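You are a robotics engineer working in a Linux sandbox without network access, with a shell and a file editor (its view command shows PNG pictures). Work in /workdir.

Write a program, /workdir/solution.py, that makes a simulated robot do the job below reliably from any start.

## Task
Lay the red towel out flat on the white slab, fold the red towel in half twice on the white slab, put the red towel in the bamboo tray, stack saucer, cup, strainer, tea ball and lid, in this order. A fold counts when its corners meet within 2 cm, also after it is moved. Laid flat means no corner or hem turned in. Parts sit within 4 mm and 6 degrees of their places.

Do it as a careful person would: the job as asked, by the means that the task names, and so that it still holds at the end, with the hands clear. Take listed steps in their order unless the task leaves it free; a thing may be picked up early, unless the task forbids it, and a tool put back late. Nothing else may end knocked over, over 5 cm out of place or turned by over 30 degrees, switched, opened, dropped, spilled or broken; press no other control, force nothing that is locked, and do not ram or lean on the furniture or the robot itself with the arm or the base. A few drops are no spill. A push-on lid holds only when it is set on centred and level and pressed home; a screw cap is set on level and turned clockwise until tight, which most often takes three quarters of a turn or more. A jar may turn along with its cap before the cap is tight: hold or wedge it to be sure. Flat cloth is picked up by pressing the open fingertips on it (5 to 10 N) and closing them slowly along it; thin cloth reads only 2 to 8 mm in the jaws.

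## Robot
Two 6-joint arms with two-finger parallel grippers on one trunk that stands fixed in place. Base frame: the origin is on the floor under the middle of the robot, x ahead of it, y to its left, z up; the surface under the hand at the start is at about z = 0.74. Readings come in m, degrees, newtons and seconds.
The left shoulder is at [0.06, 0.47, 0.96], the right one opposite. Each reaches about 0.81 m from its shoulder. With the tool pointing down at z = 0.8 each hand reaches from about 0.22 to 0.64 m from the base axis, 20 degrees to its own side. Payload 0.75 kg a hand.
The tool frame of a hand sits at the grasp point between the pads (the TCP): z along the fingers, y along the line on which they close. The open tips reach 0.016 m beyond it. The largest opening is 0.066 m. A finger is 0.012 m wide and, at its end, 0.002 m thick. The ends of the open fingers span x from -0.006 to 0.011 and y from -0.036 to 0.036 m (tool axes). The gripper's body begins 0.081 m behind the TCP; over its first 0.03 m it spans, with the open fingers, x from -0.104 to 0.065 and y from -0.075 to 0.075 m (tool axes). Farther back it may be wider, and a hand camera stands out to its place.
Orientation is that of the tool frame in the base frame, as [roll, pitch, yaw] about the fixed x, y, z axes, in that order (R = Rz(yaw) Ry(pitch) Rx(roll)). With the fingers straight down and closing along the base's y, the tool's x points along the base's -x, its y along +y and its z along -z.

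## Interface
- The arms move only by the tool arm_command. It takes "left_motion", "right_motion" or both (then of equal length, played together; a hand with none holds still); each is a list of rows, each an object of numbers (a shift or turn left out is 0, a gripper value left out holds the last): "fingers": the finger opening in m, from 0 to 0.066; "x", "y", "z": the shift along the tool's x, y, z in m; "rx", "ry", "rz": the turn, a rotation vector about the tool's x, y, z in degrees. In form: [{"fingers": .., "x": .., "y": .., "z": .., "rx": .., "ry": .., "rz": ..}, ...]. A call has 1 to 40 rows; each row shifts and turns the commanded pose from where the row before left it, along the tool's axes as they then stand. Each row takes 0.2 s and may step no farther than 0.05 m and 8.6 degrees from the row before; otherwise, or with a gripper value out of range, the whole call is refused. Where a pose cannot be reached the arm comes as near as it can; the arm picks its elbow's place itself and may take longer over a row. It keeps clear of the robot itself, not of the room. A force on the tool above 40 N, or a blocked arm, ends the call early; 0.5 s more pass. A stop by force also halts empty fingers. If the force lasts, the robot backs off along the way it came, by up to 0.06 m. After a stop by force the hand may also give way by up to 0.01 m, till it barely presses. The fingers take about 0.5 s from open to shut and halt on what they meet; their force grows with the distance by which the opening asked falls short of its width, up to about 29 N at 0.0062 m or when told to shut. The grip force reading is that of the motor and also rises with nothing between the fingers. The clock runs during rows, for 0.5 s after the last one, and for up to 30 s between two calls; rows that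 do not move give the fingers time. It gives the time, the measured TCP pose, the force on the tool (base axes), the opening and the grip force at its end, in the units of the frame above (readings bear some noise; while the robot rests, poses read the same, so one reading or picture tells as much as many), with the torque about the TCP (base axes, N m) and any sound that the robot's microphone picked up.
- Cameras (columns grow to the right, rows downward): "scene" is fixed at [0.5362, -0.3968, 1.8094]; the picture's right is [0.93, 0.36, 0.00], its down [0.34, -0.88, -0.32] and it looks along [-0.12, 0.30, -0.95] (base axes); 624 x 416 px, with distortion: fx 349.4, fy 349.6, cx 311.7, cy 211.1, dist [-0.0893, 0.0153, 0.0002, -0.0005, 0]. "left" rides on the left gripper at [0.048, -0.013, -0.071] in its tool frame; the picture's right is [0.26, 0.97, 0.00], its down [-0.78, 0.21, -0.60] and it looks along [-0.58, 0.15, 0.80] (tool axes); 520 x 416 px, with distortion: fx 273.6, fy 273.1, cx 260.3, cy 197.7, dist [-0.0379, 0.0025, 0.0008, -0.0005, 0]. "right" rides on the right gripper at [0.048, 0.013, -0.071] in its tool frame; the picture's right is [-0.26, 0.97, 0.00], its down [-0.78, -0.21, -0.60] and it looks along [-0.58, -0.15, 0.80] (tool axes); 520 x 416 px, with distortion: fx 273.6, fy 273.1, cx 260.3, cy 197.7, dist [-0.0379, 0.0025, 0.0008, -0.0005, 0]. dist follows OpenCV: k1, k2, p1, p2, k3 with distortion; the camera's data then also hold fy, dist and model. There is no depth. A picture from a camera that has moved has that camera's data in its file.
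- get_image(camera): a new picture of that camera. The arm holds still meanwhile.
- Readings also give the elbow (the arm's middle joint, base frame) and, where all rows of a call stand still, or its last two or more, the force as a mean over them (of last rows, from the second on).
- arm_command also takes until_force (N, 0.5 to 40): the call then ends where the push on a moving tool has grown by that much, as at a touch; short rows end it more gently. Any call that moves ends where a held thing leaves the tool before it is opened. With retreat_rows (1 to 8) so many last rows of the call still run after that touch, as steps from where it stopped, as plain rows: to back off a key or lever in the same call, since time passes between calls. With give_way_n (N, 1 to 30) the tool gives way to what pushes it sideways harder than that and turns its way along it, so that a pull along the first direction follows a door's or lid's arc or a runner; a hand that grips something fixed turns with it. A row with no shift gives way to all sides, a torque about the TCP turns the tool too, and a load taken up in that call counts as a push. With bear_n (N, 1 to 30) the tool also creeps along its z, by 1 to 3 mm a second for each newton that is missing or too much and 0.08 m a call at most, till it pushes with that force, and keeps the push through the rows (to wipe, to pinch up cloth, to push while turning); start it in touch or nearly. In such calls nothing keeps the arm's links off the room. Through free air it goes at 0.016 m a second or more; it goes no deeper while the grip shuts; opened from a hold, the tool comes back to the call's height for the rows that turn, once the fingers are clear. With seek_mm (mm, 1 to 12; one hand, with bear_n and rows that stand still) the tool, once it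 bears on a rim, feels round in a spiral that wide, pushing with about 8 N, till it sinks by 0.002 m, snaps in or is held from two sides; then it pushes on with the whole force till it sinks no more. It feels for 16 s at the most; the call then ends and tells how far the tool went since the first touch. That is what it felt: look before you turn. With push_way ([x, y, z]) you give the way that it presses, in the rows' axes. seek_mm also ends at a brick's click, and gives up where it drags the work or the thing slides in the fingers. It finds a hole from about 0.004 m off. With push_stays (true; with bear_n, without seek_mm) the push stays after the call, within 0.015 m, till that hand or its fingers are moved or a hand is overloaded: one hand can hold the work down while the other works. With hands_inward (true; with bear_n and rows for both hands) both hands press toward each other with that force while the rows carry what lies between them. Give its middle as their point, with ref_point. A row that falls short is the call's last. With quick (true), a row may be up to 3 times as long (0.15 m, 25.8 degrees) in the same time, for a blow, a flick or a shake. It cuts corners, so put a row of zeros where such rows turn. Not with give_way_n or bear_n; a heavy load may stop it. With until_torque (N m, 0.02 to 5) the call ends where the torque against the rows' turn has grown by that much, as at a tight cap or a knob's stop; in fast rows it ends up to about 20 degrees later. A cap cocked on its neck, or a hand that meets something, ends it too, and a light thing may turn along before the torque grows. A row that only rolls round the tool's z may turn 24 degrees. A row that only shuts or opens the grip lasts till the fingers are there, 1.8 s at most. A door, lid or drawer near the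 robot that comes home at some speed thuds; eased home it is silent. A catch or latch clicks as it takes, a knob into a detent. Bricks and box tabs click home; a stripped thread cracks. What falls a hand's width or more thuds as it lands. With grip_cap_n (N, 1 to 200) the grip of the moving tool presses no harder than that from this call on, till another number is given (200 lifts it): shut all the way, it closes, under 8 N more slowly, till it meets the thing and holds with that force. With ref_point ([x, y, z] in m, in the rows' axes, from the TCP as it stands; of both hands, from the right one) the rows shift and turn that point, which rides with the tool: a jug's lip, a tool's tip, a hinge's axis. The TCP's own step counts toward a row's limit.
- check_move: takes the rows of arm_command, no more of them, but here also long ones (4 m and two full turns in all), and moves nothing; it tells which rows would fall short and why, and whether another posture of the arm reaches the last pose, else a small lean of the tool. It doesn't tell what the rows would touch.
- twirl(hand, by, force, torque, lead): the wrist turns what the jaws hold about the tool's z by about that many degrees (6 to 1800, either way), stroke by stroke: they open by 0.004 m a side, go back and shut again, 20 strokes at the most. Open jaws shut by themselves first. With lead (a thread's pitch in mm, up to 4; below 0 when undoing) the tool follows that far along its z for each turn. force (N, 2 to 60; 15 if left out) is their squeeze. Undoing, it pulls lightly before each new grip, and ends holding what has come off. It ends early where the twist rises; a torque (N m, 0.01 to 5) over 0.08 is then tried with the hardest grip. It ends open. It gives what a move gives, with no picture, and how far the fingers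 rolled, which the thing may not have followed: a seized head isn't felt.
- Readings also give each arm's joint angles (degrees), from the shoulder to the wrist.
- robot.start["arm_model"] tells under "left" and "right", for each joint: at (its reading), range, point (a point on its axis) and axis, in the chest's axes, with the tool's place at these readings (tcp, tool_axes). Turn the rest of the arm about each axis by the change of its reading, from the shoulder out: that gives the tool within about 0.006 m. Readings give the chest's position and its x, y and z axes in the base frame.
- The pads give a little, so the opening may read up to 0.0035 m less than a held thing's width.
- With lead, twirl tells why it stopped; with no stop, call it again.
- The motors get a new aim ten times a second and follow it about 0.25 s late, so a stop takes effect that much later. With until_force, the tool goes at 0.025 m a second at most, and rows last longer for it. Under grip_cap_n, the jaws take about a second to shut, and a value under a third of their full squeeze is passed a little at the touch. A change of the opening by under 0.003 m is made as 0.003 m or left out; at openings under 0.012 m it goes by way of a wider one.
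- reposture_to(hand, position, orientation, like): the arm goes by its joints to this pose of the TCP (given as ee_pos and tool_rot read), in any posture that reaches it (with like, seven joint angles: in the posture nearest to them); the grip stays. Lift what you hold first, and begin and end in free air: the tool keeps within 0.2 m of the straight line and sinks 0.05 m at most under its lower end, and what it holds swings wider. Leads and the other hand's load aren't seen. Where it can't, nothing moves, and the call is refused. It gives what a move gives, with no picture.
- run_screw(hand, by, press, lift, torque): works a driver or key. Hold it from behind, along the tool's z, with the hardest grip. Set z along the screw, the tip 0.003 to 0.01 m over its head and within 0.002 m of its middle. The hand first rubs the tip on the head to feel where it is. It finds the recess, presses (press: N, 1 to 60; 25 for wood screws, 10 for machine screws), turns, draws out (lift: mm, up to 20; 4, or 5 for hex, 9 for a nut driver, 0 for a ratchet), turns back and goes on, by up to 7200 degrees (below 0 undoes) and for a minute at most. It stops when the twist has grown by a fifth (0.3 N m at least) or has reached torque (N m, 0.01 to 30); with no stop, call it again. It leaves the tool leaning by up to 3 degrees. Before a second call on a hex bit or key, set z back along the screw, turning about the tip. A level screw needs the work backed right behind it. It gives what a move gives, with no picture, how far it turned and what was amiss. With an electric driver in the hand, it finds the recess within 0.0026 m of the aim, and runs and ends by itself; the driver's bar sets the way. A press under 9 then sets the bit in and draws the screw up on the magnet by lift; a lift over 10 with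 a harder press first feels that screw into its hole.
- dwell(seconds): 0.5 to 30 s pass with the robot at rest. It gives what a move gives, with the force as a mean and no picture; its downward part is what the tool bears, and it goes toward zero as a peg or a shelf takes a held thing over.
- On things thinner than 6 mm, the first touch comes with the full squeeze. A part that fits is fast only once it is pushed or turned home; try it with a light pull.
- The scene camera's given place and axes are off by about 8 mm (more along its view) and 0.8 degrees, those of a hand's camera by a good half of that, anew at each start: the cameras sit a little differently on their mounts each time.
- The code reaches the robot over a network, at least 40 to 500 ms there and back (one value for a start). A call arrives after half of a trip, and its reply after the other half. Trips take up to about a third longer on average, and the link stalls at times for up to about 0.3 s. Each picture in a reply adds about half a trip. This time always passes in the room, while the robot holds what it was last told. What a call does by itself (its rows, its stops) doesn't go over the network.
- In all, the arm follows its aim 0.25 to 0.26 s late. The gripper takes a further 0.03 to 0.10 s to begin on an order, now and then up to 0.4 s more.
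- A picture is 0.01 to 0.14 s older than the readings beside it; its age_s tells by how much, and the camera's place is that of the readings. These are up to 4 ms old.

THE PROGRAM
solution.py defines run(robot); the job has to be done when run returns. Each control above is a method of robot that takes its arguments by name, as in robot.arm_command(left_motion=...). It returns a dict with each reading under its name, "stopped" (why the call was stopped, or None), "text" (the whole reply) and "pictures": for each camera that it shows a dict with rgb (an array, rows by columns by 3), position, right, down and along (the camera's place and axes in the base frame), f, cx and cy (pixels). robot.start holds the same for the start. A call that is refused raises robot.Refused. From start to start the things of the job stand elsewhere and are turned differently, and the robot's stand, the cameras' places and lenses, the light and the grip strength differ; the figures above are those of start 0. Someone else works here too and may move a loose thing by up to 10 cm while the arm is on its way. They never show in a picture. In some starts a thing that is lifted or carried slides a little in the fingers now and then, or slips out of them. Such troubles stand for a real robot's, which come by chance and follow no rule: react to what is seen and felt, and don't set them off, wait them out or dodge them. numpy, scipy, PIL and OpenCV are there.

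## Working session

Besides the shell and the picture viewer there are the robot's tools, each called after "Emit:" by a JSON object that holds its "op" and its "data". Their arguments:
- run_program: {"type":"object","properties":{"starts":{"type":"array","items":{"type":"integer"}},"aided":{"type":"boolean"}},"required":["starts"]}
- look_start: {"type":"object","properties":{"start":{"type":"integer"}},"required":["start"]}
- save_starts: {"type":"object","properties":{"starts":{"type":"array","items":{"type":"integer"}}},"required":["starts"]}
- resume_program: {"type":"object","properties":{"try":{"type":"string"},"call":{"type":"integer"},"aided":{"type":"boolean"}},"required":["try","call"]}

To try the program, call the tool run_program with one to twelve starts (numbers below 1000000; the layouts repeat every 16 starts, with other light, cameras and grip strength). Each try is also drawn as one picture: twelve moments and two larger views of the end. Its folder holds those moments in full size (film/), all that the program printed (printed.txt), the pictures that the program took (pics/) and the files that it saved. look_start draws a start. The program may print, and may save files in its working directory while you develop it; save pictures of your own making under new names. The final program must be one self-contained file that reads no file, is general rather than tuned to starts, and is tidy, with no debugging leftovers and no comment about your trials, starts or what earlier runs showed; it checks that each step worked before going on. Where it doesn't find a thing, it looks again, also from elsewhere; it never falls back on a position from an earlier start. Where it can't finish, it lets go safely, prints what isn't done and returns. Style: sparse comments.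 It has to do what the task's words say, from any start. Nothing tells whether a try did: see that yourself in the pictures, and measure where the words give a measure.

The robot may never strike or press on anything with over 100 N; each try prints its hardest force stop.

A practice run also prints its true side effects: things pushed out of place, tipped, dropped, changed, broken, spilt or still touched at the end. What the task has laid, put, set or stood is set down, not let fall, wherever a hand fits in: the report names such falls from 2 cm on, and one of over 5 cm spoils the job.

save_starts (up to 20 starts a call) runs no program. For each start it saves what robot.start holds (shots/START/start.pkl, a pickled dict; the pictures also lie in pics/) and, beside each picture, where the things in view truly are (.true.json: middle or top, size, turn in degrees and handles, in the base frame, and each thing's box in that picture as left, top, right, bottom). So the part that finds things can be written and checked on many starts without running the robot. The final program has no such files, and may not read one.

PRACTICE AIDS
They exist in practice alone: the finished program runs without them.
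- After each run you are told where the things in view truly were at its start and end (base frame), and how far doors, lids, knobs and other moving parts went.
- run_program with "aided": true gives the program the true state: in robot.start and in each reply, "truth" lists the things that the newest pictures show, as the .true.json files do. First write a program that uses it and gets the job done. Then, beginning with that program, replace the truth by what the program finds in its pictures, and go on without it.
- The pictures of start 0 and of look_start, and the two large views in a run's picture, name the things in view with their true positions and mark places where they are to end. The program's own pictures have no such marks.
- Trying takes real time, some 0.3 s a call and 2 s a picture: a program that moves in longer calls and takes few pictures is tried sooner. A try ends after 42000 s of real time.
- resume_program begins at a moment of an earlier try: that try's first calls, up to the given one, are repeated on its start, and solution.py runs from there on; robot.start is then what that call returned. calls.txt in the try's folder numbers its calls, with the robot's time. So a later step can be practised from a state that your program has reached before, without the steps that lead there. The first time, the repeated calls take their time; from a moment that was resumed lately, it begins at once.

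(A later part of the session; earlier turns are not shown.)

```bash
cd /workdir && cat src/base.py src/cam.py src/calib.py
```

```text
from functools import cached_property

import numpy as np
import cv2
from scipy import ndimage, optimize
from scipy.spatial.transform import Rotation as Rot

TIP = np.array([0.003, 0.0, 0.016])     # middle of the fingertips, tool axes
UPPER, FORE, WRIST = np.array([0.0595, 0.0, 0.3]), 0.3, 0.2
LOW = np.radians([-170, -100, 24, -170, 16, -172])
HIGH = np.radians([170, 68, 174, 170, 123, 172])
BAND = np.radians([0.12, 0.7, 0.4, 0.25, 0.22, 0.15])      # how far friction holds a joint behind its order
STIFF = np.array([45.0, 160, 140, 12, 35, 12])              # N m a radian
BODY_BALLS = [(x, y, -0.089, 0.017) for x in (-0.014, 0.014) for y in (-0.06, -0.03, 0, 0.03, 0.06)] + \
             [(-0.085, 0, -0.115, 0.031), (-0.045, 0, -0.125, 0.02), (0, 0, -0.125, 0.032), (0, 0, -0.16, 0.032)]
FINGER_BALLS = [(0.003, 0.001, 0.011, 0.006), (0.002, 0.005, -0.004, 0.011), (0.001, 0.008, -0.027, 0.018), (0, 0.008, -0.055, 0.027)]
OPEN = 0.066
SLAB = (0.4, 0.5)
UP = np.array([0.0, 0.0, 1.0])


class Trouble(Exception):
    pass


class Slip(Exception):
    pass


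# ---------------------------------------------------------------- geometry

def unit(v):
    v = np.asarray(v, float)
    return v / max(np.linalg.norm(v), 1e-9)


def dist(a, b):
    return float(np.linalg.norm(np.asarray(a)[:2] - np.asarray(b)[:2]))


def heading(v):
    return np.degrees(np.arctan2(v[1], v[0]))


def direction(deg):
    return np.array([np.cos(np.radians(deg)), np.sin(np.radians(deg)), 0.0])


def wrap(angle, period=360.0):
    return (angle + period / 2) % period - period / 2


def at(p, z):
    return np.array([p[0], p[1], z], float)


def about_y(a):
    c, s = np.cos(a), np.sin(a)
    return np.array([[c, 0, s], [0, 1, 0], [-s, 0, c]])


def about_z(a):
    c, s = np.cos(a), np.sin(a)
    return np.array([[c, -s, 0], [s, c, 0], [0, 0, 1]])


def turned(vector):
    return cv2.Rodrigues(np.array(vector, float))[0]


def turn_between(Ra, Rb):
    return Rot.from_matrix(Ra.T @ Rb).as_rotvec()


def tool(yaw, tilt=0.0, spin=0.0):
    """Fingers down, leaning by tilt toward the heading yaw and closing across it, then spun about their own axis."""
    return about_z(np.radians(yaw)) @ about_y(np.radians(180 - tilt)) @ about_z(np.radians(spin))


# ---------------------------------------------------------------- arms

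class Hand:
    """Poses are those of the fingertips' middle; joint vectors are in radians, without the offsets the motors don't see."""

    def __init__(self, name, start):
        self.name, self.side = name, 1.0 if name == 'left' else -1.0
        self.shoulder = np.array(start['chest position'], float) + start['arm_model'][name]['point'][1]
        self.offset, self.shift = np.zeros(6), np.zeros(3)
        self.mount = self.load = None
        self.read(start)
        self.order = self.aim = self.slack = self.q

    def links(self, q):
        upper = about_z(q[0]) @ about_y(q[1])
        fore = upper @ about_y(q[2])
        R = fore @ about_z(q[3]) @ about_y(q[4]) @ about_z(q[5])
        elbow = self.shoulder + self.shift + upper @ UPPER
        wrist = elbow + FORE * fore[:, 2]
        return elbow, wrist, wrist + WRIST * R[:, 2], R

    def forward(self, q):
        _, _, tcp, R = self.links(q)
        return tcp + R @ TIP, R

    def inverse(self, tip, R, near):
        w = tip - R @ TIP - WRIST * R[:, 2] - self.shoulder - self.shift
        upper, crook = np.linalg.norm(UPPER), np.arctan2(UPPER[0], UPPER[2])
        bend = np.arccos(np.clip((w @ w - upper ** 2 - FORE ** 2) / (2 * upper * FORE), -1, 1))
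        rise = np.arctan2(np.hypot(w[0], w[1]), w[2]) - np.arctan2(FORE * np.sin(bend), upper + FORE * np.cos(bend))
        arm = [np.arctan2(w[1], w[0]), rise - crook, bend + crook]
        M = (about_z(arm[0]) @ about_y(arm[1] + arm[2])).T @ R
        a, b, c = np.arctan2(M[1, 2], M[0, 2]), np.arccos(np.clip(M[2, 2], -1, 1)), np.arctan2(M[2, 1], -M[2, 0])
        return near + wrap(np.array(arm + [a, b, c]) - near, 2 * np.pi)

    def read(self, reply):
        n, s = self.name, -self.side
        j = reply[n + '_joint angles']
        R = Rot.from_euler('xyz', reply[n + '_tool_rot'], degrees=True).as_matrix()
        rough = np.radians([s * j[0], j[1], j[3], s * j[4], j[5], s * j[6]])
        fine = self.inverse(reply[n + '_ee_pos'] + self.shift + R @ TIP, R, rough)
        self.q = fine if np.abs(fine - rough).max() < 0.01 else rough
        self.gap, self.force = reply[n + '_finger_gap'], np.array(reply[n + '_ft_force'], float)

    def order_for(self, aim, gain=1.0):
        """The order that brings the joints to aim: friction holds each a dead band behind its order, at slack."""
        change = aim - self.slack
        moves = np.abs(change) > 0.15 * BAND
        self.slack = np.where(moves, self.slack + change, self.slack)
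        self.order = np.where(moves, self.slack + np.sign(change) * BAND - (1 - gain) * change, self.order)
        self.aim = aim
        return self.order

    def row(self, a, b):
        (_, _, p, R), (_, _, p2, R2) = self.links(a), self.links(b)
        return [*map(float, R.T @ (p2 - p)), *map(float, np.degrees(turn_between(R, R2)))]

    def pushing(self, force):
        """The aim at which the soft joints push with this force where the fingertips are held up."""
        tip = self.forward(self.aim)[0]
        return self.aim + np.array([(self.forward(self.aim + 1e-4 * e)[0] - tip) @ force for e in np.eye(6)]) / 1e-4 / STIFF

    @property
    def pose(self):
        return self.forward(self.q + self.offset)

    @property
    def tip(self):
        return self.pose[0]

    @property
    def goal(self):
        return self.forward(self.aim + self.offset)

    def bearing(self, p):
        return heading(np.asarray(p)[:2] - self.shoulder[:2])

    def reaches(self, tip, R, spare=0.0):
        q = self.inverse(np.asarray(tip, float), R, np.array([0, 0, 1, 0, 1.0, 0]))
        return bool(np.all(q > LOW + np.radians(spare)) and np.all(q < HIGH - np.radians(spare)))

    def tilt_for(self, tip, yaw, wish=0.0):
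        """The tilt nearest to wish with which tip is reached with ease, or None."""
        tilts = sorted(np.arange(-45.0, 80.0), key=lambda t: abs(t - wish))
        return next((t for t in tilts if self.reaches(tip, tool(yaw, t), 4)), None)

    def lean(self, tip, yaw=None, wish=0.0):
        yaw = self.bearing(tip) if yaw is None else yaw
        tilt = self.tilt_for(tip, yaw, wish)
        if tilt is None:
            raise Trouble(f'the {self.name} hand does not reach {np.round(tip, 2)}')
        return tool(yaw, tilt)

    def ease(self, tip, R, spare=4.0):
        """R, leant toward or away from the shoulder by as little as the reach needs."""
        axis = np.cross(direction(self.bearing(tip)), UP)
        for tilt in sorted(np.radians(np.arange(-60.0, 80.0, 2)), key=abs):
            if self.reaches(tip, turned(tilt * axis) @ R, spare):
                return turned(tilt * axis) @ R
        raise Trouble(f'the {self.name} hand does not reach {np.round(tip, 2)}')

    def balls(self, tip, R, gap=OPEN):
        """Centres and radii of balls that fill the hand and the forearm."""
        fingers = [(x, s * (gap / 2 + y), z, r) for s in (-1, 1) for x, y, z, r in FINGER_BALLS]
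        own = np.array(BODY_BALLS + fingers + [(0.05, -0.013 * self.side, -0.073, 0.017)])
        elbow, wrist, tcp, _ = self.links(self.inverse(np.asarray(tip, float), R, np.array([0, 0, 1, 0, 1.0, 0])))
        return np.r_[tcp + own[:, :3] @ R.T, np.linspace(wrist, elbow, 7)], np.r_[own[:, 3], [0.035] * 7]


def space(a, b):
    """Least distance between two sets of balls."""
    return float((np.linalg.norm(a[0][:, None] - b[0], axis=2) - a[1][:, None] - b[1]).min())


class Rig:
    def __init__(self, robot):
        self.robot = robot
        self.left, self.right = Hand('left', robot.start), Hand('right', robot.start)
        self.hands = (self.left, self.right)
        self.last = robot.start
        self.table = 0.74
        self.scene = None
        self.white = {}

    def send(self, tracks, free=True, gain=1.0, **options):
        """tracks: hand -> [(joints, opening)], one a row. True if all rows were played."""
        rows = {h: [] for h in tracks}
        for steps in zip(*tracks.values()):
            before = {h: h.order for h in tracks}
            moves = {h: h.order_for(aim, gain) - before[h] for h, (aim, _) in zip(tracks, steps)}
            sizes = [np.linalg.norm(np.reshape(h.row(before[h], h.order), (2, 3)), axis=1) for h in tracks]
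            n = int(np.max(sizes / np.array([0.045, 7.8]))) + 1
            for h, (_, opening) in zip(tracks, steps):
                for k in range(n):
                    row = dict(zip(('x', 'y', 'z', 'rx', 'ry', 'rz'), h.row(before[h] + moves[h] * k / n, before[h] + moves[h] * (k + 1) / n)))
                    rows[h].append(row if opening is None else dict(row, fingers=float(np.clip(opening, 0, OPEN))))
        played = True
        for k in range(0, len(rows[h]), 40):
            if played:
                self.last = self.robot.arm_command(**{h.name + '_motion': r[k:k + 40] for h, r in rows.items()}, **options)
                played = not (self.last['stopped'] or 'short by' in self.last['text'])
        for h in self.hands:
            h.read(self.last)
        for h in tracks:
            if not played:
                h.order = h.aim = h.slack = h.q
            elif free:
                h.order, h.slack = h.order + h.q - h.slack, h.q
        return played

    def go(self, goals, step=0.03, turn=6.0, rest=0, **options):
        """goals: hand -> (tip, rotation, opening) or a list of such; None keeps a value. The hands move together."""
        goals = {h: g if isinstance(g, list) else [g] for h, g in goals.items()}
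        tracks = {h: [] for h in goals}
        now = {h: h.goal for h in goals}
        for k in range(len(next(iter(goals.values())))):
            legs, n = {}, 1
            for h, g in goals.items():
                tip, R, opening = (tuple(g[k]) + (None, None))[:3]
                tip, R = now[h][0] if tip is None else np.asarray(tip, float), now[h][1] if R is None else R
                legs[h] = (*now[h], tip, turn_between(now[h][1], R), opening)
                n = max(n, np.linalg.norm(tip - now[h][0]) / step, np.degrees(np.linalg.norm(legs[h][3])) / turn)
                now[h] = (tip, R)
            n = int(np.ceil(n - 1e-6))
            for h, (a, Ra, b, w, opening) in legs.items():
                for i in range(1, n + 1):
                    near, tip = (tracks[h][-1][0] if tracks[h] else h.aim) + h.offset, a + (b - a) * i / n
                    q = h.inverse(tip, h.ease(tip, Ra @ turned(w * i / n), 0), near)
                    tracks[h].append((q - h.offset, opening))
        return self.send({h: t + [t[-1]] * rest for h, t in tracks.items()}, **options)

    def settle(self, hands, within=0.0015, tries=3, height=None):
        """Repeats the last aim till the fingertips are there, within that much aside and that height."""
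        for _ in range(tries):
            off = [h for h in hands if dist(h.tip, h.goal[0]) > within or abs(h.tip[2] - h.goal[0][2]) > (height or within)]
            if off:
                self.send({h: [(h.aim, None)] * 2 for h in off}, gain=0.5)

    def fingers(self, hands, opening, **options):
        """Moves only the fingers, and waits till they stand."""
        for _ in range(6):
            before = [h.gap for h in hands]
            self.last = self.robot.arm_command(**{h.name + '_motion': [{'fingers': float(opening)}] for h in hands}, **options)
            for h in self.hands:
                h.read(self.last)
            if all(abs(h.gap - gap) < 0.0004 or abs(h.gap - opening) < 0.001 for h, gap in zip(hands, before)):
                break

    def picture(self, camera):
        self.seen = self.robot.get_image(camera=camera)
        return self.seen['pictures'][camera]

    def look(self, hand=None):
        return self.place(View(self.picture(hand.name if hand else 'scene'), hand))

    def place(self, view):
        hand = view.hand
        if self.scene is None:
            return view
        view.white = self.white[hand]
        view.clear = np.ones(view.rgb.shape[:2], np.uint8)
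        if hand:
            _, _, tcp, R = hand.links(hand.q + hand.offset)
            view.p, view.R = tcp + R @ hand.mount[0], R @ hand.mount[1]
            view.clear[hand.fingers] = 0
        else:
            view.p, view.R = self.scene
        return view


# ---------------------------------------------------------------- cameras

class View:
    """A picture with the place and axes that its camera really had."""

    def __init__(self, picture, hand=None):
        self.rgb, self.hand = picture['rgb'], hand
        self.K = np.array([[picture['f'], 0, picture['cx']], [0, picture.get('fy', picture['f']), picture['cy']], [0, 0, 1.0]])
        self.lens = np.array(picture.get('dist', np.zeros(5)), float)
        u, _, v = np.linalg.svd(np.array([picture['right'], picture['down'], picture['along']], float).T)
        self.p, self.R = np.array(picture['position'], float), u @ v
        self.f = self.K[0, 0]

    def pixels(self, points):
        c = (np.asarray(points, float) - self.p) @ self.R
        depth = np.where(c[..., 2] > 1e-3, c[..., 2], np.nan)
        x, y = c[..., 0] / depth, c[..., 1] / depth
        k1, k2, p1, p2, k3 = self.lens
        r = x * x + y * y
        r = np.where(r < 2.5, r, np.nan)
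        s = 1 + r * (k1 + r * (k2 + r * k3))
        u, v = x * s + 2 * p1 * x * y + p2 * (r + 2 * x * x), y * s + p1 * (r + 2 * y * y) + 2 * p2 * x * y
        return np.nan_to_num(np.stack([u * self.K[0, 0] + self.K[0, 2], v * self.K[1, 1] + self.K[1, 2]], -1), nan=-1e4)

    def sights(self, pixels):
        """Lines of sight in the camera's own axes."""
        pixels = np.asarray(pixels, float).reshape(-1, 1, 2)
        if not len(pixels):
            return np.zeros((0, 3))
        stop = (cv2.TERM_CRITERIA_COUNT, 20, 0)
        flat = cv2.undistortPointsIter(pixels, self.K, self.lens, None, None, stop).reshape(-1, 2)
        return np.c_[flat, np.ones(len(flat))]

    def on_plane(self, pixels, z):
        rays = self.sights(pixels) @ self.R.T
        return self.p + rays * ((z - self.p[2]) / np.minimum(rays[:, 2], -1e-3))[:, None]

    def within(self, pixels, margin=2):
        h, w = self.rgb.shape[:2]
        return np.all((pixels >= margin) & (pixels <= np.array([w, h]) - 1 - margin), -1)


def sample(image, pixels):
    pixels = np.asarray(pixels, float)
    if image.ndim == 3:
        return np.stack([sample(image[..., k], pixels) for k in range(image.shape[2])], -1)
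    return ndimage.map_coordinates(image, [pixels[..., 1], pixels[..., 0]], order=1, mode='nearest')


def edge_points(image, least):
    """Sub-pixel edge points of a smooth one-channel image, with normals toward the brighter side."""
    gx, gy = cv2.Sobel(image, cv2.CV_32F, 1, 0) / 8, cv2.Sobel(image, cv2.CV_32F, 0, 1) / 8
    size = np.hypot(gx, gy)
    ys, xs = np.nonzero(size[4:-4, 4:-4] > least)
    ys, xs = ys + 4, xs + 4
    points, mid = np.c_[xs, ys].astype(float), size[ys, xs]
    normals = np.c_[gx[ys, xs], gy[ys, xs]] / mid[:, None]
    back, front = sample(size, points - normals), sample(size, points + normals)
    crest = (mid >= back) & (mid > front)
    shift = 0.5 * (back - front) / np.minimum(back - 2 * mid + front, -1e-6)
    return (points + shift[:, None] * normals)[crest], normals[crest]


def slab_edges(view):
    """Points where white borders on wood, and the normals toward the white."""
    rgb = cv2.GaussianBlur(view.rgb.astype(np.float32), (0, 0), 1.0) + 1
    points, normals = edge_points(np.ascontiguousarray(rgb[..., 2]), 7)
    white, wood = sample(rgb, points + 3.5 * normals), sample(rgb, points - 3.5 * normals)
    r, g, b = (wood / white).T
    keep = (white[:, 2] > 100) & (white[:, 0] < 1.3 * white[:, 2]) & (wood[:, 0] > 55)
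    keep &= (r > 1.3 * b) & (r < 2.6 * b) & (r > 1.15 * g) & (r < 1.7 * g) & (g > 1.1 * b)
    return points[keep], normals[keep]


def rectangle(centre, yaw, size, z):
    """Corners, counter-clockwise from the near right one."""
    signs = np.array([[-1, -1], [1, -1], [1, 1], [-1, 1]]) * np.asarray(size) / 2
    return at(centre, z) + np.c_[signs, np.zeros(4)] @ about_z(yaw).T


def find_slab(view, z):
    """Rough centre and yaw of the slab: its edge points vote for them."""
    points, normals = slab_edges(view)
    spots = view.on_plane(points, z)[:, :2]
    along = view.on_plane(points + normals[:, ::-1] * [1, -1], z)[:, :2] - spots
    inward = view.on_plane(points + normals, z)[:, :2] - spots
    across = along[:, ::-1] * [1, -1] / np.linalg.norm(along, axis=1)[:, None]
    across *= np.sign(np.sum(across * inward, 1))[:, None]
    grid = np.stack(np.meshgrid(np.arange(0.2, 0.8, 0.008), np.arange(-0.4, 0.4, 0.008)), -1).reshape(-1, 2)
    best = (0, None, 0)
    for yaw in np.radians(np.arange(-20, 21, 2)):
        axes, votes = about_z(yaw)[:2, :2], np.zeros(len(grid))
        local, facing, centres = spots @ axes, across @ axes, grid @ axes
        for k in (0, 1):
            for sign in (-1, 1):
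                own = local[facing[:, k] * -sign > 0.95][::2]
                near = np.abs(own[:, k] - centres[:, k, None] - sign * SLAB[k] / 2) < 0.008
                near &= np.abs(own[:, 1 - k] - centres[:, 1 - k, None]) < SLAB[1 - k] / 2
                votes += np.sqrt(near.sum(1))
        if votes.max() > best[0]:
            best = (votes.max(), grid[votes.argmax()], yaw)
    return best[1:] if best[0] > 10 else None


def off_line(p, R, sights, a, b):
    """Angle by which each sight misses the line from a to b, and the line's normal in the picture."""
    normal = R.T @ np.cross(b - p, a - p)
    normal /= np.hypot(normal[0], normal[1])
    return sights @ normal, normal[:2]


def robust_fit(misses, z, scale, rounds=2):
    """Gauss-Newton on misses(z) with outliers played down; z is in units of its prior spread."""
    for _ in range(rounds):
        r = misses(z)
        J = np.array([(misses(z + 1e-3 * e) - r) / 1e-3 for e in np.eye(len(z))]).T
        w = 1 / (scale ** 2 + r ** 2)
        z = z - np.linalg.solve(J.T @ (J * w[:, None]) + np.eye(len(z)), J.T @ (w * r) + z)
    return z


def some(indices, most):
    return indices[np.linspace(0, len(indices) - 1, min(len(indices), most)).astype(int)]


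def finger_lines():
    """Outline of the open fingers' ends in tool axes, as the hand camera sees it."""
    lines = [((14.0, 14.7, -14.0), (7.9, 1.9, 16.0)), ((8.35, 0, 15.8), (-2.2, 0, 15.9)), ((-2.2, 0, 15.9), (-11.9, 2.7, -14.0))]
    return [[(np.array(p) / 1000 + [0, OPEN / 2, 0]) * [1, side, 1] for p in line[::side]] for side in (-1, 1) for line in lines]


def calibrate(rig, scene, shots):
    """Fits joint offsets, camera mounts and the slab's place to the slab's edges and the fingers' outline."""
    found = find_slab(scene, rig.table)
    if found is None:
        raise Trouble('the white slab was not found')
    arm = np.r_[0.015, 0.008, 0.008, 0.035, 0.02, 0.05, [0.007] * 3, [0.006] * 3, 0.3, [0.003] * 3]
    prior = np.r_[0.03, 0.03, 0.03, 0.01, 0.0005, 0.0005, [0.01] * 3, [0.015] * 3, 0.3, arm, arm]
    own = {rig.left: slice(13, 29), rig.right: slice(29, 45)}
    mounts, outlines = {}, {}
    for h in rig.hands:
        view, q = next((v, q) for v, q in shots if v.hand is h)
        _, _, tcp, R = h.links(q)
        mounts[h] = (R.T @ (view.p - tcp), R.T @ view.R)
        backdrop = np.max([v.rgb.max(2) for v, _ in shots if v.hand is h], 0).astype(np.float32)
        points, normals = edge_points(cv2.GaussianBlur(backdrop, (0, 0), 1.0), 15)
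        outlines[h] = (view, view.sights(points), -normals)
    sources = [(v, q, (v, v.sights(e[0]), e[1])) for v, q in [(scene, None)] + shots for e in [slab_edges(v)]]

    def mount(x, h):
        return mounts[h][0] + x[own[h]][6:9], turned(x[own[h]][9:12]) @ mounts[h][1]

    def corners(x):
        return rectangle(found[0] + x[:2], found[1] + x[2], SLAB + x[4:6], rig.table + x[3])

    def cases(x):
        """Camera place and axes, the edge shift of its optics, the lines it sees and its edge points."""
        c = corners(x)
        sides = list(zip(c, np.roll(c, -1, 0)))
        for view, q, edges in sources:
            if q is None:
                yield view.p + x[6:9], turned(x[9:12]) @ view.R, x[12], sides, edges
            else:
                y, (p, R) = x[own[view.hand]], mount(x, view.hand)
                _, _, tcp, Rt = view.hand.links(q + y[:6])
                yield tcp + y[13:] + Rt @ p, Rt @ R, y[12], sides, edges
        for h in rig.hands:
            yield *mount(x, h), 0.0, FINGER, outlines[h]

    z = np.zeros(len(prior))
    for gate, scale in ((45, 10), (25, 5), (12, 2), (5, 1), (2.5, 0.6), (1.5, 0.5)):
        picks = []
        for k, (p, R, _, lines, (view, sights, normals)) in enumerate(cases(z * prior)):
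            picks.append([])
            for j, (a, b) in enumerate(lines):
                miss, normal = off_line(p, R, sights, a, b)
                rays = sights @ R.T
                across = np.cross(rays, np.cross(b - a, a - p))
                along = (across @ (p - a)) / (across @ (b - a) + 1e-12)
                fits = np.nonzero((np.abs(miss) * view.f < gate) & (normals @ normal > 0.95) & (along > 0.04) & (along < 0.96))[0]
                if len(fits) >= 8 and (k < len(sources) or gate < 20):
                    picks[-1].append((j, sights[some(fits, 20 if k < len(sources) else 8)]))

        def misses(z):
            return np.concatenate([off_line(p, R, sights, *lines[j])[0] * edges[0].f - shift
                                   for (p, R, shift, lines, edges), pick in zip(cases(z * prior), picks) for j, sights in pick])

        z = robust_fit(misses, z, scale)
    x, left = z * prior, misses(z)
    for h in rig.hands:
        seen = sum(len(pick) for (v, _, _), pick in zip(sources, picks) if v.hand is h)
        if seen < 10 or np.median(np.abs(left)) > 0.5:
            raise Trouble('the cameras could not be matched to the slab')
    for h in rig.hands:
        h.offset, h.shift, h.mount = x[own[h]][:6], x[own[h]][13:], mount(x, h)
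    for h in (None, *rig.hands):
        views = [v for v, _, _ in sources if v.hand is h]
        whites = [sample(v.rgb.astype(np.float32), points + 5 * normals) for v in views for points, normals in [slab_edges(v)]]
        rig.white[h] = np.median(np.concatenate(whites), 0)
    for h in rig.hands:
        dark = np.max([v.rgb.max(2) for v, _ in shots if v.hand is h], 0) < 0.5 * rig.white[h].max()
        parts = ndimage.label(dark)[0]
        h.fingers = ndimage.binary_dilation(ndimage.binary_fill_holes(np.isin(parts, parts[-1]) & dark), iterations=4)
    rig.scene = (scene.p + x[6:9], turned(x[9:12]) @ scene.R)
    scene.p, scene.R = rig.scene
    rig.slab, rig.slab_yaw = corners(x).mean(0), found[1] + x[2]
    rig.table = rig.slab[2]
    rig.report = (x, left, [len(p) for p in picks])


FINGER = finger_lines()
SURVEY = [(0.26, 0.22, 1.08, -20, 0), (0.52, 0.24, 1.02, -125, 0), (0.33, 0.17, 0.93, -45, 0),
          (0.36, 0.30, 1.03, -50, -18), (0.42, 0.15, 1.0, -80, 25), (0.27, 0.20, 1.0, 15, 0)]


def park(rig, hands=None):
    rig.go({h: ([0.27, 0.5 * h.side, 1.03], tool(0), OPEN) for h in hands or rig.hands})


def survey(rig):
    park(rig)
    scene, shots = rig.look(), []
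    for x, y, z, yaw, tilt in SURVEY:
        rig.go({h: ([x, y * h.side, z], tool(yaw * h.side, tilt)) for h in rig.hands}, rest=1)
        shots += [(rig.look(h), h.q) for h in rig.hands]
    calibrate(rig, scene, shots)
    return scene, shots
```

```bash
cd /workdir && cat src/tea.py; cat runs/067_start13/mine.txt
```

```text
# ---------------------------------------------------------------- stacking the tea things

OVERVIEWS = [(0.25, 0.3, 0), (0.42, 0.24, 0), (0.4, 0.42, -30), (0.27, 0.16, 0), (0.5, 0.36, 0), (0.28, 0.44, 0)]
STAND = (0.185, 0.095)      # front of the robot's platform, and its top over the table


def hide(view, points):
    pixels = view.pixels(points)
    pixels = pixels[pixels[:, 0] > -1e3]
    if len(pixels) > 2:
        cv2.fillConvexPoly(view.clear, cv2.convexHull(pixels.round().astype(np.int32)), 0)


def look_past(rig, h, tag=''):
    """A view with the fingers masked as they stand, and with them what they hold, which is measured anew."""
    view = rig.look(h, tag)
    tip, R = h.pose
    ends = np.array([[(x, y, z) for x in xs for y in (-0.001, thick)] for xs, thick, z in (((-0.007, 0.007), 0.003, 0.001), ((-0.028, 0.024), 0.034, -0.07))])
    view.clear[:] = 1
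    for side in (-1, 1):
        hide(view, tip + (np.linspace(*ends, 15).reshape(-1, 3) + [0, h.gap / 2, 0]) * [1, side, 1] @ R.T)
    if h.load:
        part, foot, axis = h.load[0], tip + R @ h.load[1], R @ h.load[2]
        if part is not BALL:
            fits = [fit_rings([view], part, foot, axis, *doubt) for doubt in ((0.004, 0.0015, 0.2), (0.01, 0.004, 8.0))]
            fit = fits[int(np.nan_to_num(fits[1][2]) > np.nan_to_num(fits[0][2]) + 0.15)]
            if np.linalg.norm(fit[0] - foot) > 0.0025 or fit is fits[1] or not fit[2] > 0.55: print('   in hand', tag, ((fit[0] - foot) * 1000).round(1), np.degrees(fit[1] - axis).round(1), np.round([f[2] for f in fits], 2), h.gap, off_truth(rig, part, *fit[:2]))
            if fit[2] > 0.5:
                foot, axis = fit[:2]
                h.load = (part, R.T @ (foot - tip), R.T @ axis)
        hide(view, np.concatenate([foot + z * axis + (part.radius + 0.001) * ROUND @ upright(axis).T for z in (0, part.rings[0, 1])]))
    return view


def room(rig, h, tip, R, gap, but):
    """Least distance from the hand in this pose to the tea things, the table and the robot's platform."""
    centres, radii = h.balls(tip, R, gap)
    gaps = [np.hypot(np.maximum(centres[:, 0] - STAND[0], 0), np.maximum(centres[:, 2] - rig.table - STAND[1], 0)) - radii,
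            (centres[:, 2] - radii - rig.table - BOARD_TOP)[radii > 0.012]]
    for part in PARTS:
        if part.foot is not None and part not in but:
            aside = np.linalg.norm(centres[:, :2] - part.foot[:2], axis=1) - part.radius
            gaps.append(np.hypot(np.maximum(aside, 0), np.maximum(centres[:, 2] - part.foot[2] - part.height, 0)) - radii)
    return float(np.concatenate(gaps).min())


def under(part):
    return [part] + (under(part.base) if part.base else [])


def seat_of(part):
    return at(part.base.foot, SAUCER.foot[2] + sum(p.seat for p in under(part)))


def gripping(part, foot, axis, yaw, tilt):
    R = upright(axis) @ tool(yaw, tilt)
    return foot + part.grip[1] * axis + part.grip[2] * R[:, 2], R


def opening(part):
    return min(OPEN, part.grip[0] + 0.02)


def plan_grip(rig, h, part):
    """Yaw and tilt of the grip, and the yaw at the stack, that leave the most room and are nearest to upright."""
    def best_yaw(foot, axis, tilt, but):
        ways = []
        for off in range(-90, 91, 15):
            tip, R = gripping(part, foot, axis, h.bearing(foot) + off, tilt)
            poses = [tip, tip + 0.03 * UP + 0.02 * R[:, 0], tip + 0.06 * UP]
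            if all(h.reaches(p, R, 1.5) for p in poses):
                free = min(room(rig, h, p, R, opening(part), but) for p in poses)
                ways.append((min(free, 0.012) + min(free, 0.002) * 4 - 4e-5 * abs(off), h.bearing(foot) + off))
        return max(ways, default=(-1, 0))

    plans = []
    for tilt in range(-9, 50, 3):
        (a, yaw), (b, yaw_there) = best_yaw(part.foot, part.axis, tilt, under(part) if stacked(part, 0.03) else [part]), best_yaw(seat_of(part), UP, tilt, under(part))
        plans.append((a + b - 2e-4 * abs(tilt), yaw, tilt, yaw_there))
    if max(plans)[0] < 0:
        raise Trouble(f'the {part.name} cannot be gripped where it is')
    return max(plans)[1:]


def stacked(part, within):
    return part.base is not None and part.base.foot is not None and dist(part.foot, part.base.foot) < within


def seated(part, within):
    return stacked(part, within) and part.axis[2] > np.cos(np.radians(5)) and abs(part.foot[2] - seat_of(part)[2]) < 0.0035


def has(h, part):
    return -0.0055 < h.gap - part.grip[0] < 0.0025


def move(rig, h, path, **options):
    """Raises Slip if the hand loses its load on the way."""
    for _ in range(2):
        played = rig.go({h: path}, **options)
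        if h.load and not has(h, h.load[0]):
            raise Slip
        if played or not h.load:
            break
        path = path[-2:]


def travel(rig, h, tip, R):
    """Up, across over all the tea things, and down."""
    now, R_now = h.goal
    gap, hanging = (None, np.linalg.norm(h.load[1])) if h.load else (OPEN, 0.0)
    height = max([p.foot[2] + p.height for p in PARTS if p.foot is not None] + [rig.table + 0.08]) + hanging + 0.03
    if dist(now, tip) < 0.04 and np.linalg.norm(turn_between(R_now, R)) < 0.3:
        move(rig, h, [(tip, R, gap)], step=0.02, rest=1)
    else:
        move(rig, h, [(at(now, max(now[2], height)), None, gap), (at(tip, max(tip[2], height)), R), (tip, R)], step=0.025, rest=1)


def search(rig, h, parts, views=3):
    """Finds these parts in pictures from above."""
    seen = []
    for x, y, yaw in OVERVIEWS[:views]:
        travel(rig, h, np.array([x, y, rig.table + 0.3]), tool(yaw))
        seen.append(look_past(rig, h, 'over'))
    feet = [rig.table, rig.table + BOARD_TOP] + [p.foot[2] for p in parts if p.foot is not None and p.foot[2] > rig.table + 0.02]
    for part in parts:
        part.foot, part.axis = None, UP
    for part in sorted(parts, key=[SAUCER, CUP, LID, STRAINER, BALL].index):
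        taken = [(p.foot, p.radius) for p in PARTS if p.foot is not None and (len(parts) > 1 or p not in under(part))]
        part.foot, score = spot(seen, part, (0.5, 0.3), feet, taken, 0.34)
        if len(parts) == 1: print('   spot', part.name, part.foot, round(score, 2))


def inspect(rig, h, part, R=None):
    """A close look at the part where it was last seen. Gives the view if it is there, and updates its pose."""
    for _ in range(2):
        inside = part is BALL and stacked(part, 0.02)
        top = part.foot + (STRAINER.height if inside else part.height) * UP
        R = h.lean(top + 0.05 * UP) if R is None else R
        if h.load:
            tip = top + R @ [0.025, 0.08, -0.12]
        else:
            tip = top + R @ ([0.03, 0, -0.12] if part is SAUCER else [0, 0, -0.085] if inside else [0.012, 0, -0.07])
        travel(rig, h, at(tip, max(tip[2], rig.table + 0.18 * bool(h.load))), R)
        view = look_past(rig, h, 'see ' + part.name)
        if inside:
            part.foot = ball_in(view, seat_of(part))
            if part.foot is not None: print('   ball', ((part.foot - seat_of(part)) * 1000).round(1), off_truth(rig, part, part.foot, UP))
            return None if part.foot is None else view
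        levels = [seat_of(part)[2]] if stacked(part, 0.012) else sorted([rig.table, rig.table + BOARD_TOP], key=lambda z: abs(z - part.foot[2]))
        foot, axis, support = measure([view], part, part.foot, levels)
        if not support > 0.75 or stacked(part, 0.02): print('   see', part.name, foot, 'tilt %.0f support %.2f' % (np.degrees(np.arccos(axis[2])), support), off_truth(rig, part, foot, axis))
        if support > 0.58:
            if not (h.load and dist(foot, part.foot) < 0.003):
                part.foot, part.axis = foot, axis
            return view
        guess = spot([view], part, part.foot, (rig.table, rig.table + BOARD_TOP, part.foot[2]), (), 0.15)[0]
        if guess is None or dist(guess, part.foot) < 0.005:
            return None
        part.foot, part.axis = guess, UP


def locate(rig, h, part, R=None):
    for views in (0, 3, 6):
        if views:
            search(rig, h, [part], views)
        view = part.foot is not None and inspect(rig, h, part, R)
        if view:
            return view
    raise Trouble(f'the {part.name} was not found')


def pick(rig, h, part):
    """Grips and lifts the part, and gives the yaw for the hand at the stack; None if it has to be tried again."""
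    yaw, tilt, yaw_there = plan_grip(rig, h, part)
    tip, R = gripping(part, part.foot, part.axis, yaw, tilt)
    wide = part.grip[0] > 0.05
    back = 0.02 * wide * unit(R[:, 0] - R[:, 0] @ part.axis * part.axis)
    travel(rig, h, tip + back + (part.height - part.grip[1] + part.grip[2] + 0.02) * part.axis, R)
    foot, _, support = fit_rings([look_past(rig, h, 'above')], part, part.foot, part.axis, 0.006, 0.0004, 0.4)
    if not support > 0.5:
        print('   above', ((foot - part.foot) * 1000).round(1), round(support, 2))
        return None
    tip = gripping(part, foot, part.axis, yaw, tilt)[0]
    rig.go({h: [(None, None, opening(part)), (tip + back, R)]}, step=0.008)
    if wide:
        rig.settle([h], 0.001, 4, 0.002)
        rig.go({h: (tip, R)}, step=0.006)
    rig.settle([h], 0.0015, 5, 0.001 if part is BALL else 0.002)
    e = h.tip - tip
    rig.fingers([h], 0, grip_cap_n=part.grip[3])
    print('   at grip', (e * 1000).round(1), 'tilt', tilt, 'gap', h.gap, rig.last[h.name + '_grip_force'])
    if not has(h, part):
        rig.fingers([h], opening(part))
        rig.go({h: (h.goal[0] + 0.05 * UP,)}, step=0.012)
        return None
    tip, R = h.pose
    pad = R.T @ (foot + part.grip[1] * part.axis - tip) * [part is not BALL, 0, 1]
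    h.load = (part, pad - part.grip[1] * R.T @ part.axis, R.T @ part.axis)
    move(rig, h, [(h.goal[0] + 0.03 * UP,)], step=0.01)
    part.foot = None
    return yaw_there


def holding(h, target, yaw):
    """The pose that holds the load level with its foot at target."""
    level = upright(h.goal[1] @ h.load[2]).T @ h.goal[1]
    R = about_z(np.radians(yaw + 90 - heading(level[:, 1]))) @ level
    return target - R @ h.load[1], R


def place(rig, h, yaw, bias):
    """Lets the held part go just over its seat."""
    part = h.load[0]
    base, mouth = part.base, part.base.height - part.seat

    def over(height):
        return holding(h, seat_of(part) + bias + height * UP, yaw)

    for k in range(4):
        known = base.foot
        if k or dist(h.tip, known) > 0.015:
            locate(rig, h, base, over(0)[1])
        if dist(base.foot, known) > 0.003:
            print('   base moved', ((base.foot - known) * 1000).round(1))
            yaw = yaw + h.bearing(base.foot) - h.bearing(known)
            for p in under(base)[1:]:
                p.foot = p.foot + at(base.foot - known, 0)
        travel(rig, h, *over(mouth + 0.012))
        foot, _, support = fit_rings([look_past(rig, h, 'low')], SAUCER, SAUCER.foot, UP, 0.004, 0.0004, 0.4)
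        print('   low', ((foot - SAUCER.foot) * 1000).round(1), round(support, 2))
        if not support < 0.15:
            break
        move(rig, h, [(h.goal[0] + 0.04 * UP,)])
    move(rig, h, [over(mouth + 0.004)], step=0.006)
    rig.settle([h], 0.001, 5, 0.002)
    tip, R = over(0.003)
    rim = seat_of(part)[2] + mouth
    tip[2] = {BALL: rim - 0.009, STRAINER: rim + 0.002 + 0.006 * abs(R[2, 0])}.get(part, tip[2])
    move(rig, h, [(tip, R)], step=0.006)
    rig.settle([h], 0.0008 if part is CUP else 0.0012, 8, 0.002)
    print('   down', ((h.tip - over(0)[0]) * 1000).round(1), h.force)
    rig.look(h, 'down')
    rig.fingers([h], min(OPEN, part.grip[0] + (0.003 if part is BALL else 0.012)))
    h.load, part.foot, part.axis = None, seat_of(part), UP
    rig.go({h: (tip + 0.04 * UP,)}, step=0.008)


def centre_ball(rig, h):
    """Rolls the ball to the strainer's middle under the shut fingertips."""
    for _ in range(5):
        off = at(BALL.foot - seat_of(BALL), 0)
        if np.linalg.norm(off) < 0.0028:
            return
        crown = seat_of(BALL) + (BALL.height - 0.001) * UP
        R = h.ease(crown, tool(h.bearing(crown) + wrap(heading(off) - h.bearing(crown), 180)))
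        start = crown + off + 0.002 * unit(off) + 0.005 * abs(R[2, 0]) * UP
        travel(rig, h, start + 0.03 * UP, R)
        rig.fingers([h], 0)
        rig.go({h: (start + 0.004 * UP, R)}, step=0.008)
        rig.settle([h], 0.0012, 5)
        rig.go({h: (start - 0.0015 * UP, R)}, step=0.003, free=False)
        a = (h.tip - start) * 1000, h.force
        rig.go({h: (start - 0.0015 * UP - 1.9 * off, R)}, step=0.003, rest=1, free=False)
        print('   roll', a[0].round(1), a[1], ((h.tip - h.goal[0]) * 1000).round(1), h.force)
        rig.look(h, 'rolled'); off_truth(rig, BALL, BALL.foot, UP) and print('    ', off_truth(rig, BALL, seat_of(BALL), UP))
        rig.go({h: [(h.goal[0] + 0.006 * UP,), (h.goal[0] + 0.04 * UP,)]}, step=0.005)
        locate(rig, h, BALL)


def stack(rig):
    h = rig.left
    search(rig, h, PARTS)
    locate(rig, h, SAUCER)
    for part in PARTS[1:]:
        print(part.name, rig.last['clock'])
        inward = at(SAUCER.foot - part.base.foot, 0)
        bias = unit(inward) * min(np.linalg.norm(inward), 0.001) * (part is STRAINER)
        for k in range(6):
            view = locate(rig, h, part)
            if part is CUP and stacked(CUP, 0.02):
                foot, _, support = fit_rings([view], SAUCER, SAUCER.foot, UP, 0.005, 0.0004, 0.4)
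                SAUCER.foot = foot if support > 0.5 else SAUCER.foot
                print('   cup off', ((CUP.foot - SAUCER.foot) * 1000).round(1), round(support, 2))
                bias = bias - 0.7 * at(CUP.foot - SAUCER.foot, 0) * seated(CUP, 0.004)
            if seated(part, {CUP: 0.0016 if k < 3 else 0.0033, BALL: 0.012}.get(part, 0.004)):
                break
            try:
                yaw = pick(rig, h, part)
                if yaw is not None:
                    place(rig, h, yaw, bias)
            except Slip:
                print('   SLIP', h.gap, h.tip)
                h.load, part.foot = None, None
        else:
            raise Trouble(f'the {part.name} is not in its place')
        if part is BALL:
            centre_ball(rig, h)
cup 51.9
   at grip [1.2 0.8 1.4] tilt 0 gap 0.0605 18.9
   low [ 1.1 -0.5 -0.2] 1.0
   down [-0.2 -0.1  2.8] [-5.3  3.3  0.3]
   see cup [0.3497 0.299  0.7552] tilt 0 support 0.94 T[-0.4 -0.6 -0.2] t0
   cup off [-0.2  0.4  5.6] 0.49
strainer 83.6
   at grip [-0.2 -0.1  0.6] tilt 0 gap 0.0605 10.9
   see cup [0.3495 0.2983 0.7546] tilt 0 support 0.98 T[-0.6 -1.3 -0.8] t0
   low [ 1.1 -0.4 -0.1] 1.0
   SLIP 0.0569 [0.3495 0.2987 0.8614]
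   spot strainer [0.354  0.286  0.7504] 0.29
   see strainer [0.3456 0.2993 0.7403] tilt 0 support 0.32 T[ -4.4  -0.3 -40.6] t0
   spot strainer [0.354  0.286  0.7504] 0.27
   see strainer [0.3638 0.2947 0.7395] tilt 0 support 0.59 T[ 13.9  -4.9 -41.3] t0
   above [-1.1  5.5  0.3] 0.22
   see strainer [0.3657 0.2924 0.7405] tilt 0 support 0.61 T[ 12.7  -8.2 -40.4] t0
   above [-2.8 -0.8  0.3] 0.21
   see strainer [0.3643 0.2935 0.7401] tilt 0 support 0.64 T[ 11.3  -7.1 -40.8] t0
   above [-0.7  7.2 -0.1] 0.21
   see strainer [0.3652 0.293  0.7401] tilt 0 support 0.70 T[ 12.3  -7.6 -40.8] t0
   above [5.4 5.  0. ] 0.15
   see strainer [0.3632 0.2937 0.7398] tilt 0 support 0.69 T[ 10.3  -6.9 -41. ] t0
   above [ 0.4  5.3 -0.1] 0.18
TROUBLE the strainer is not in its place
```

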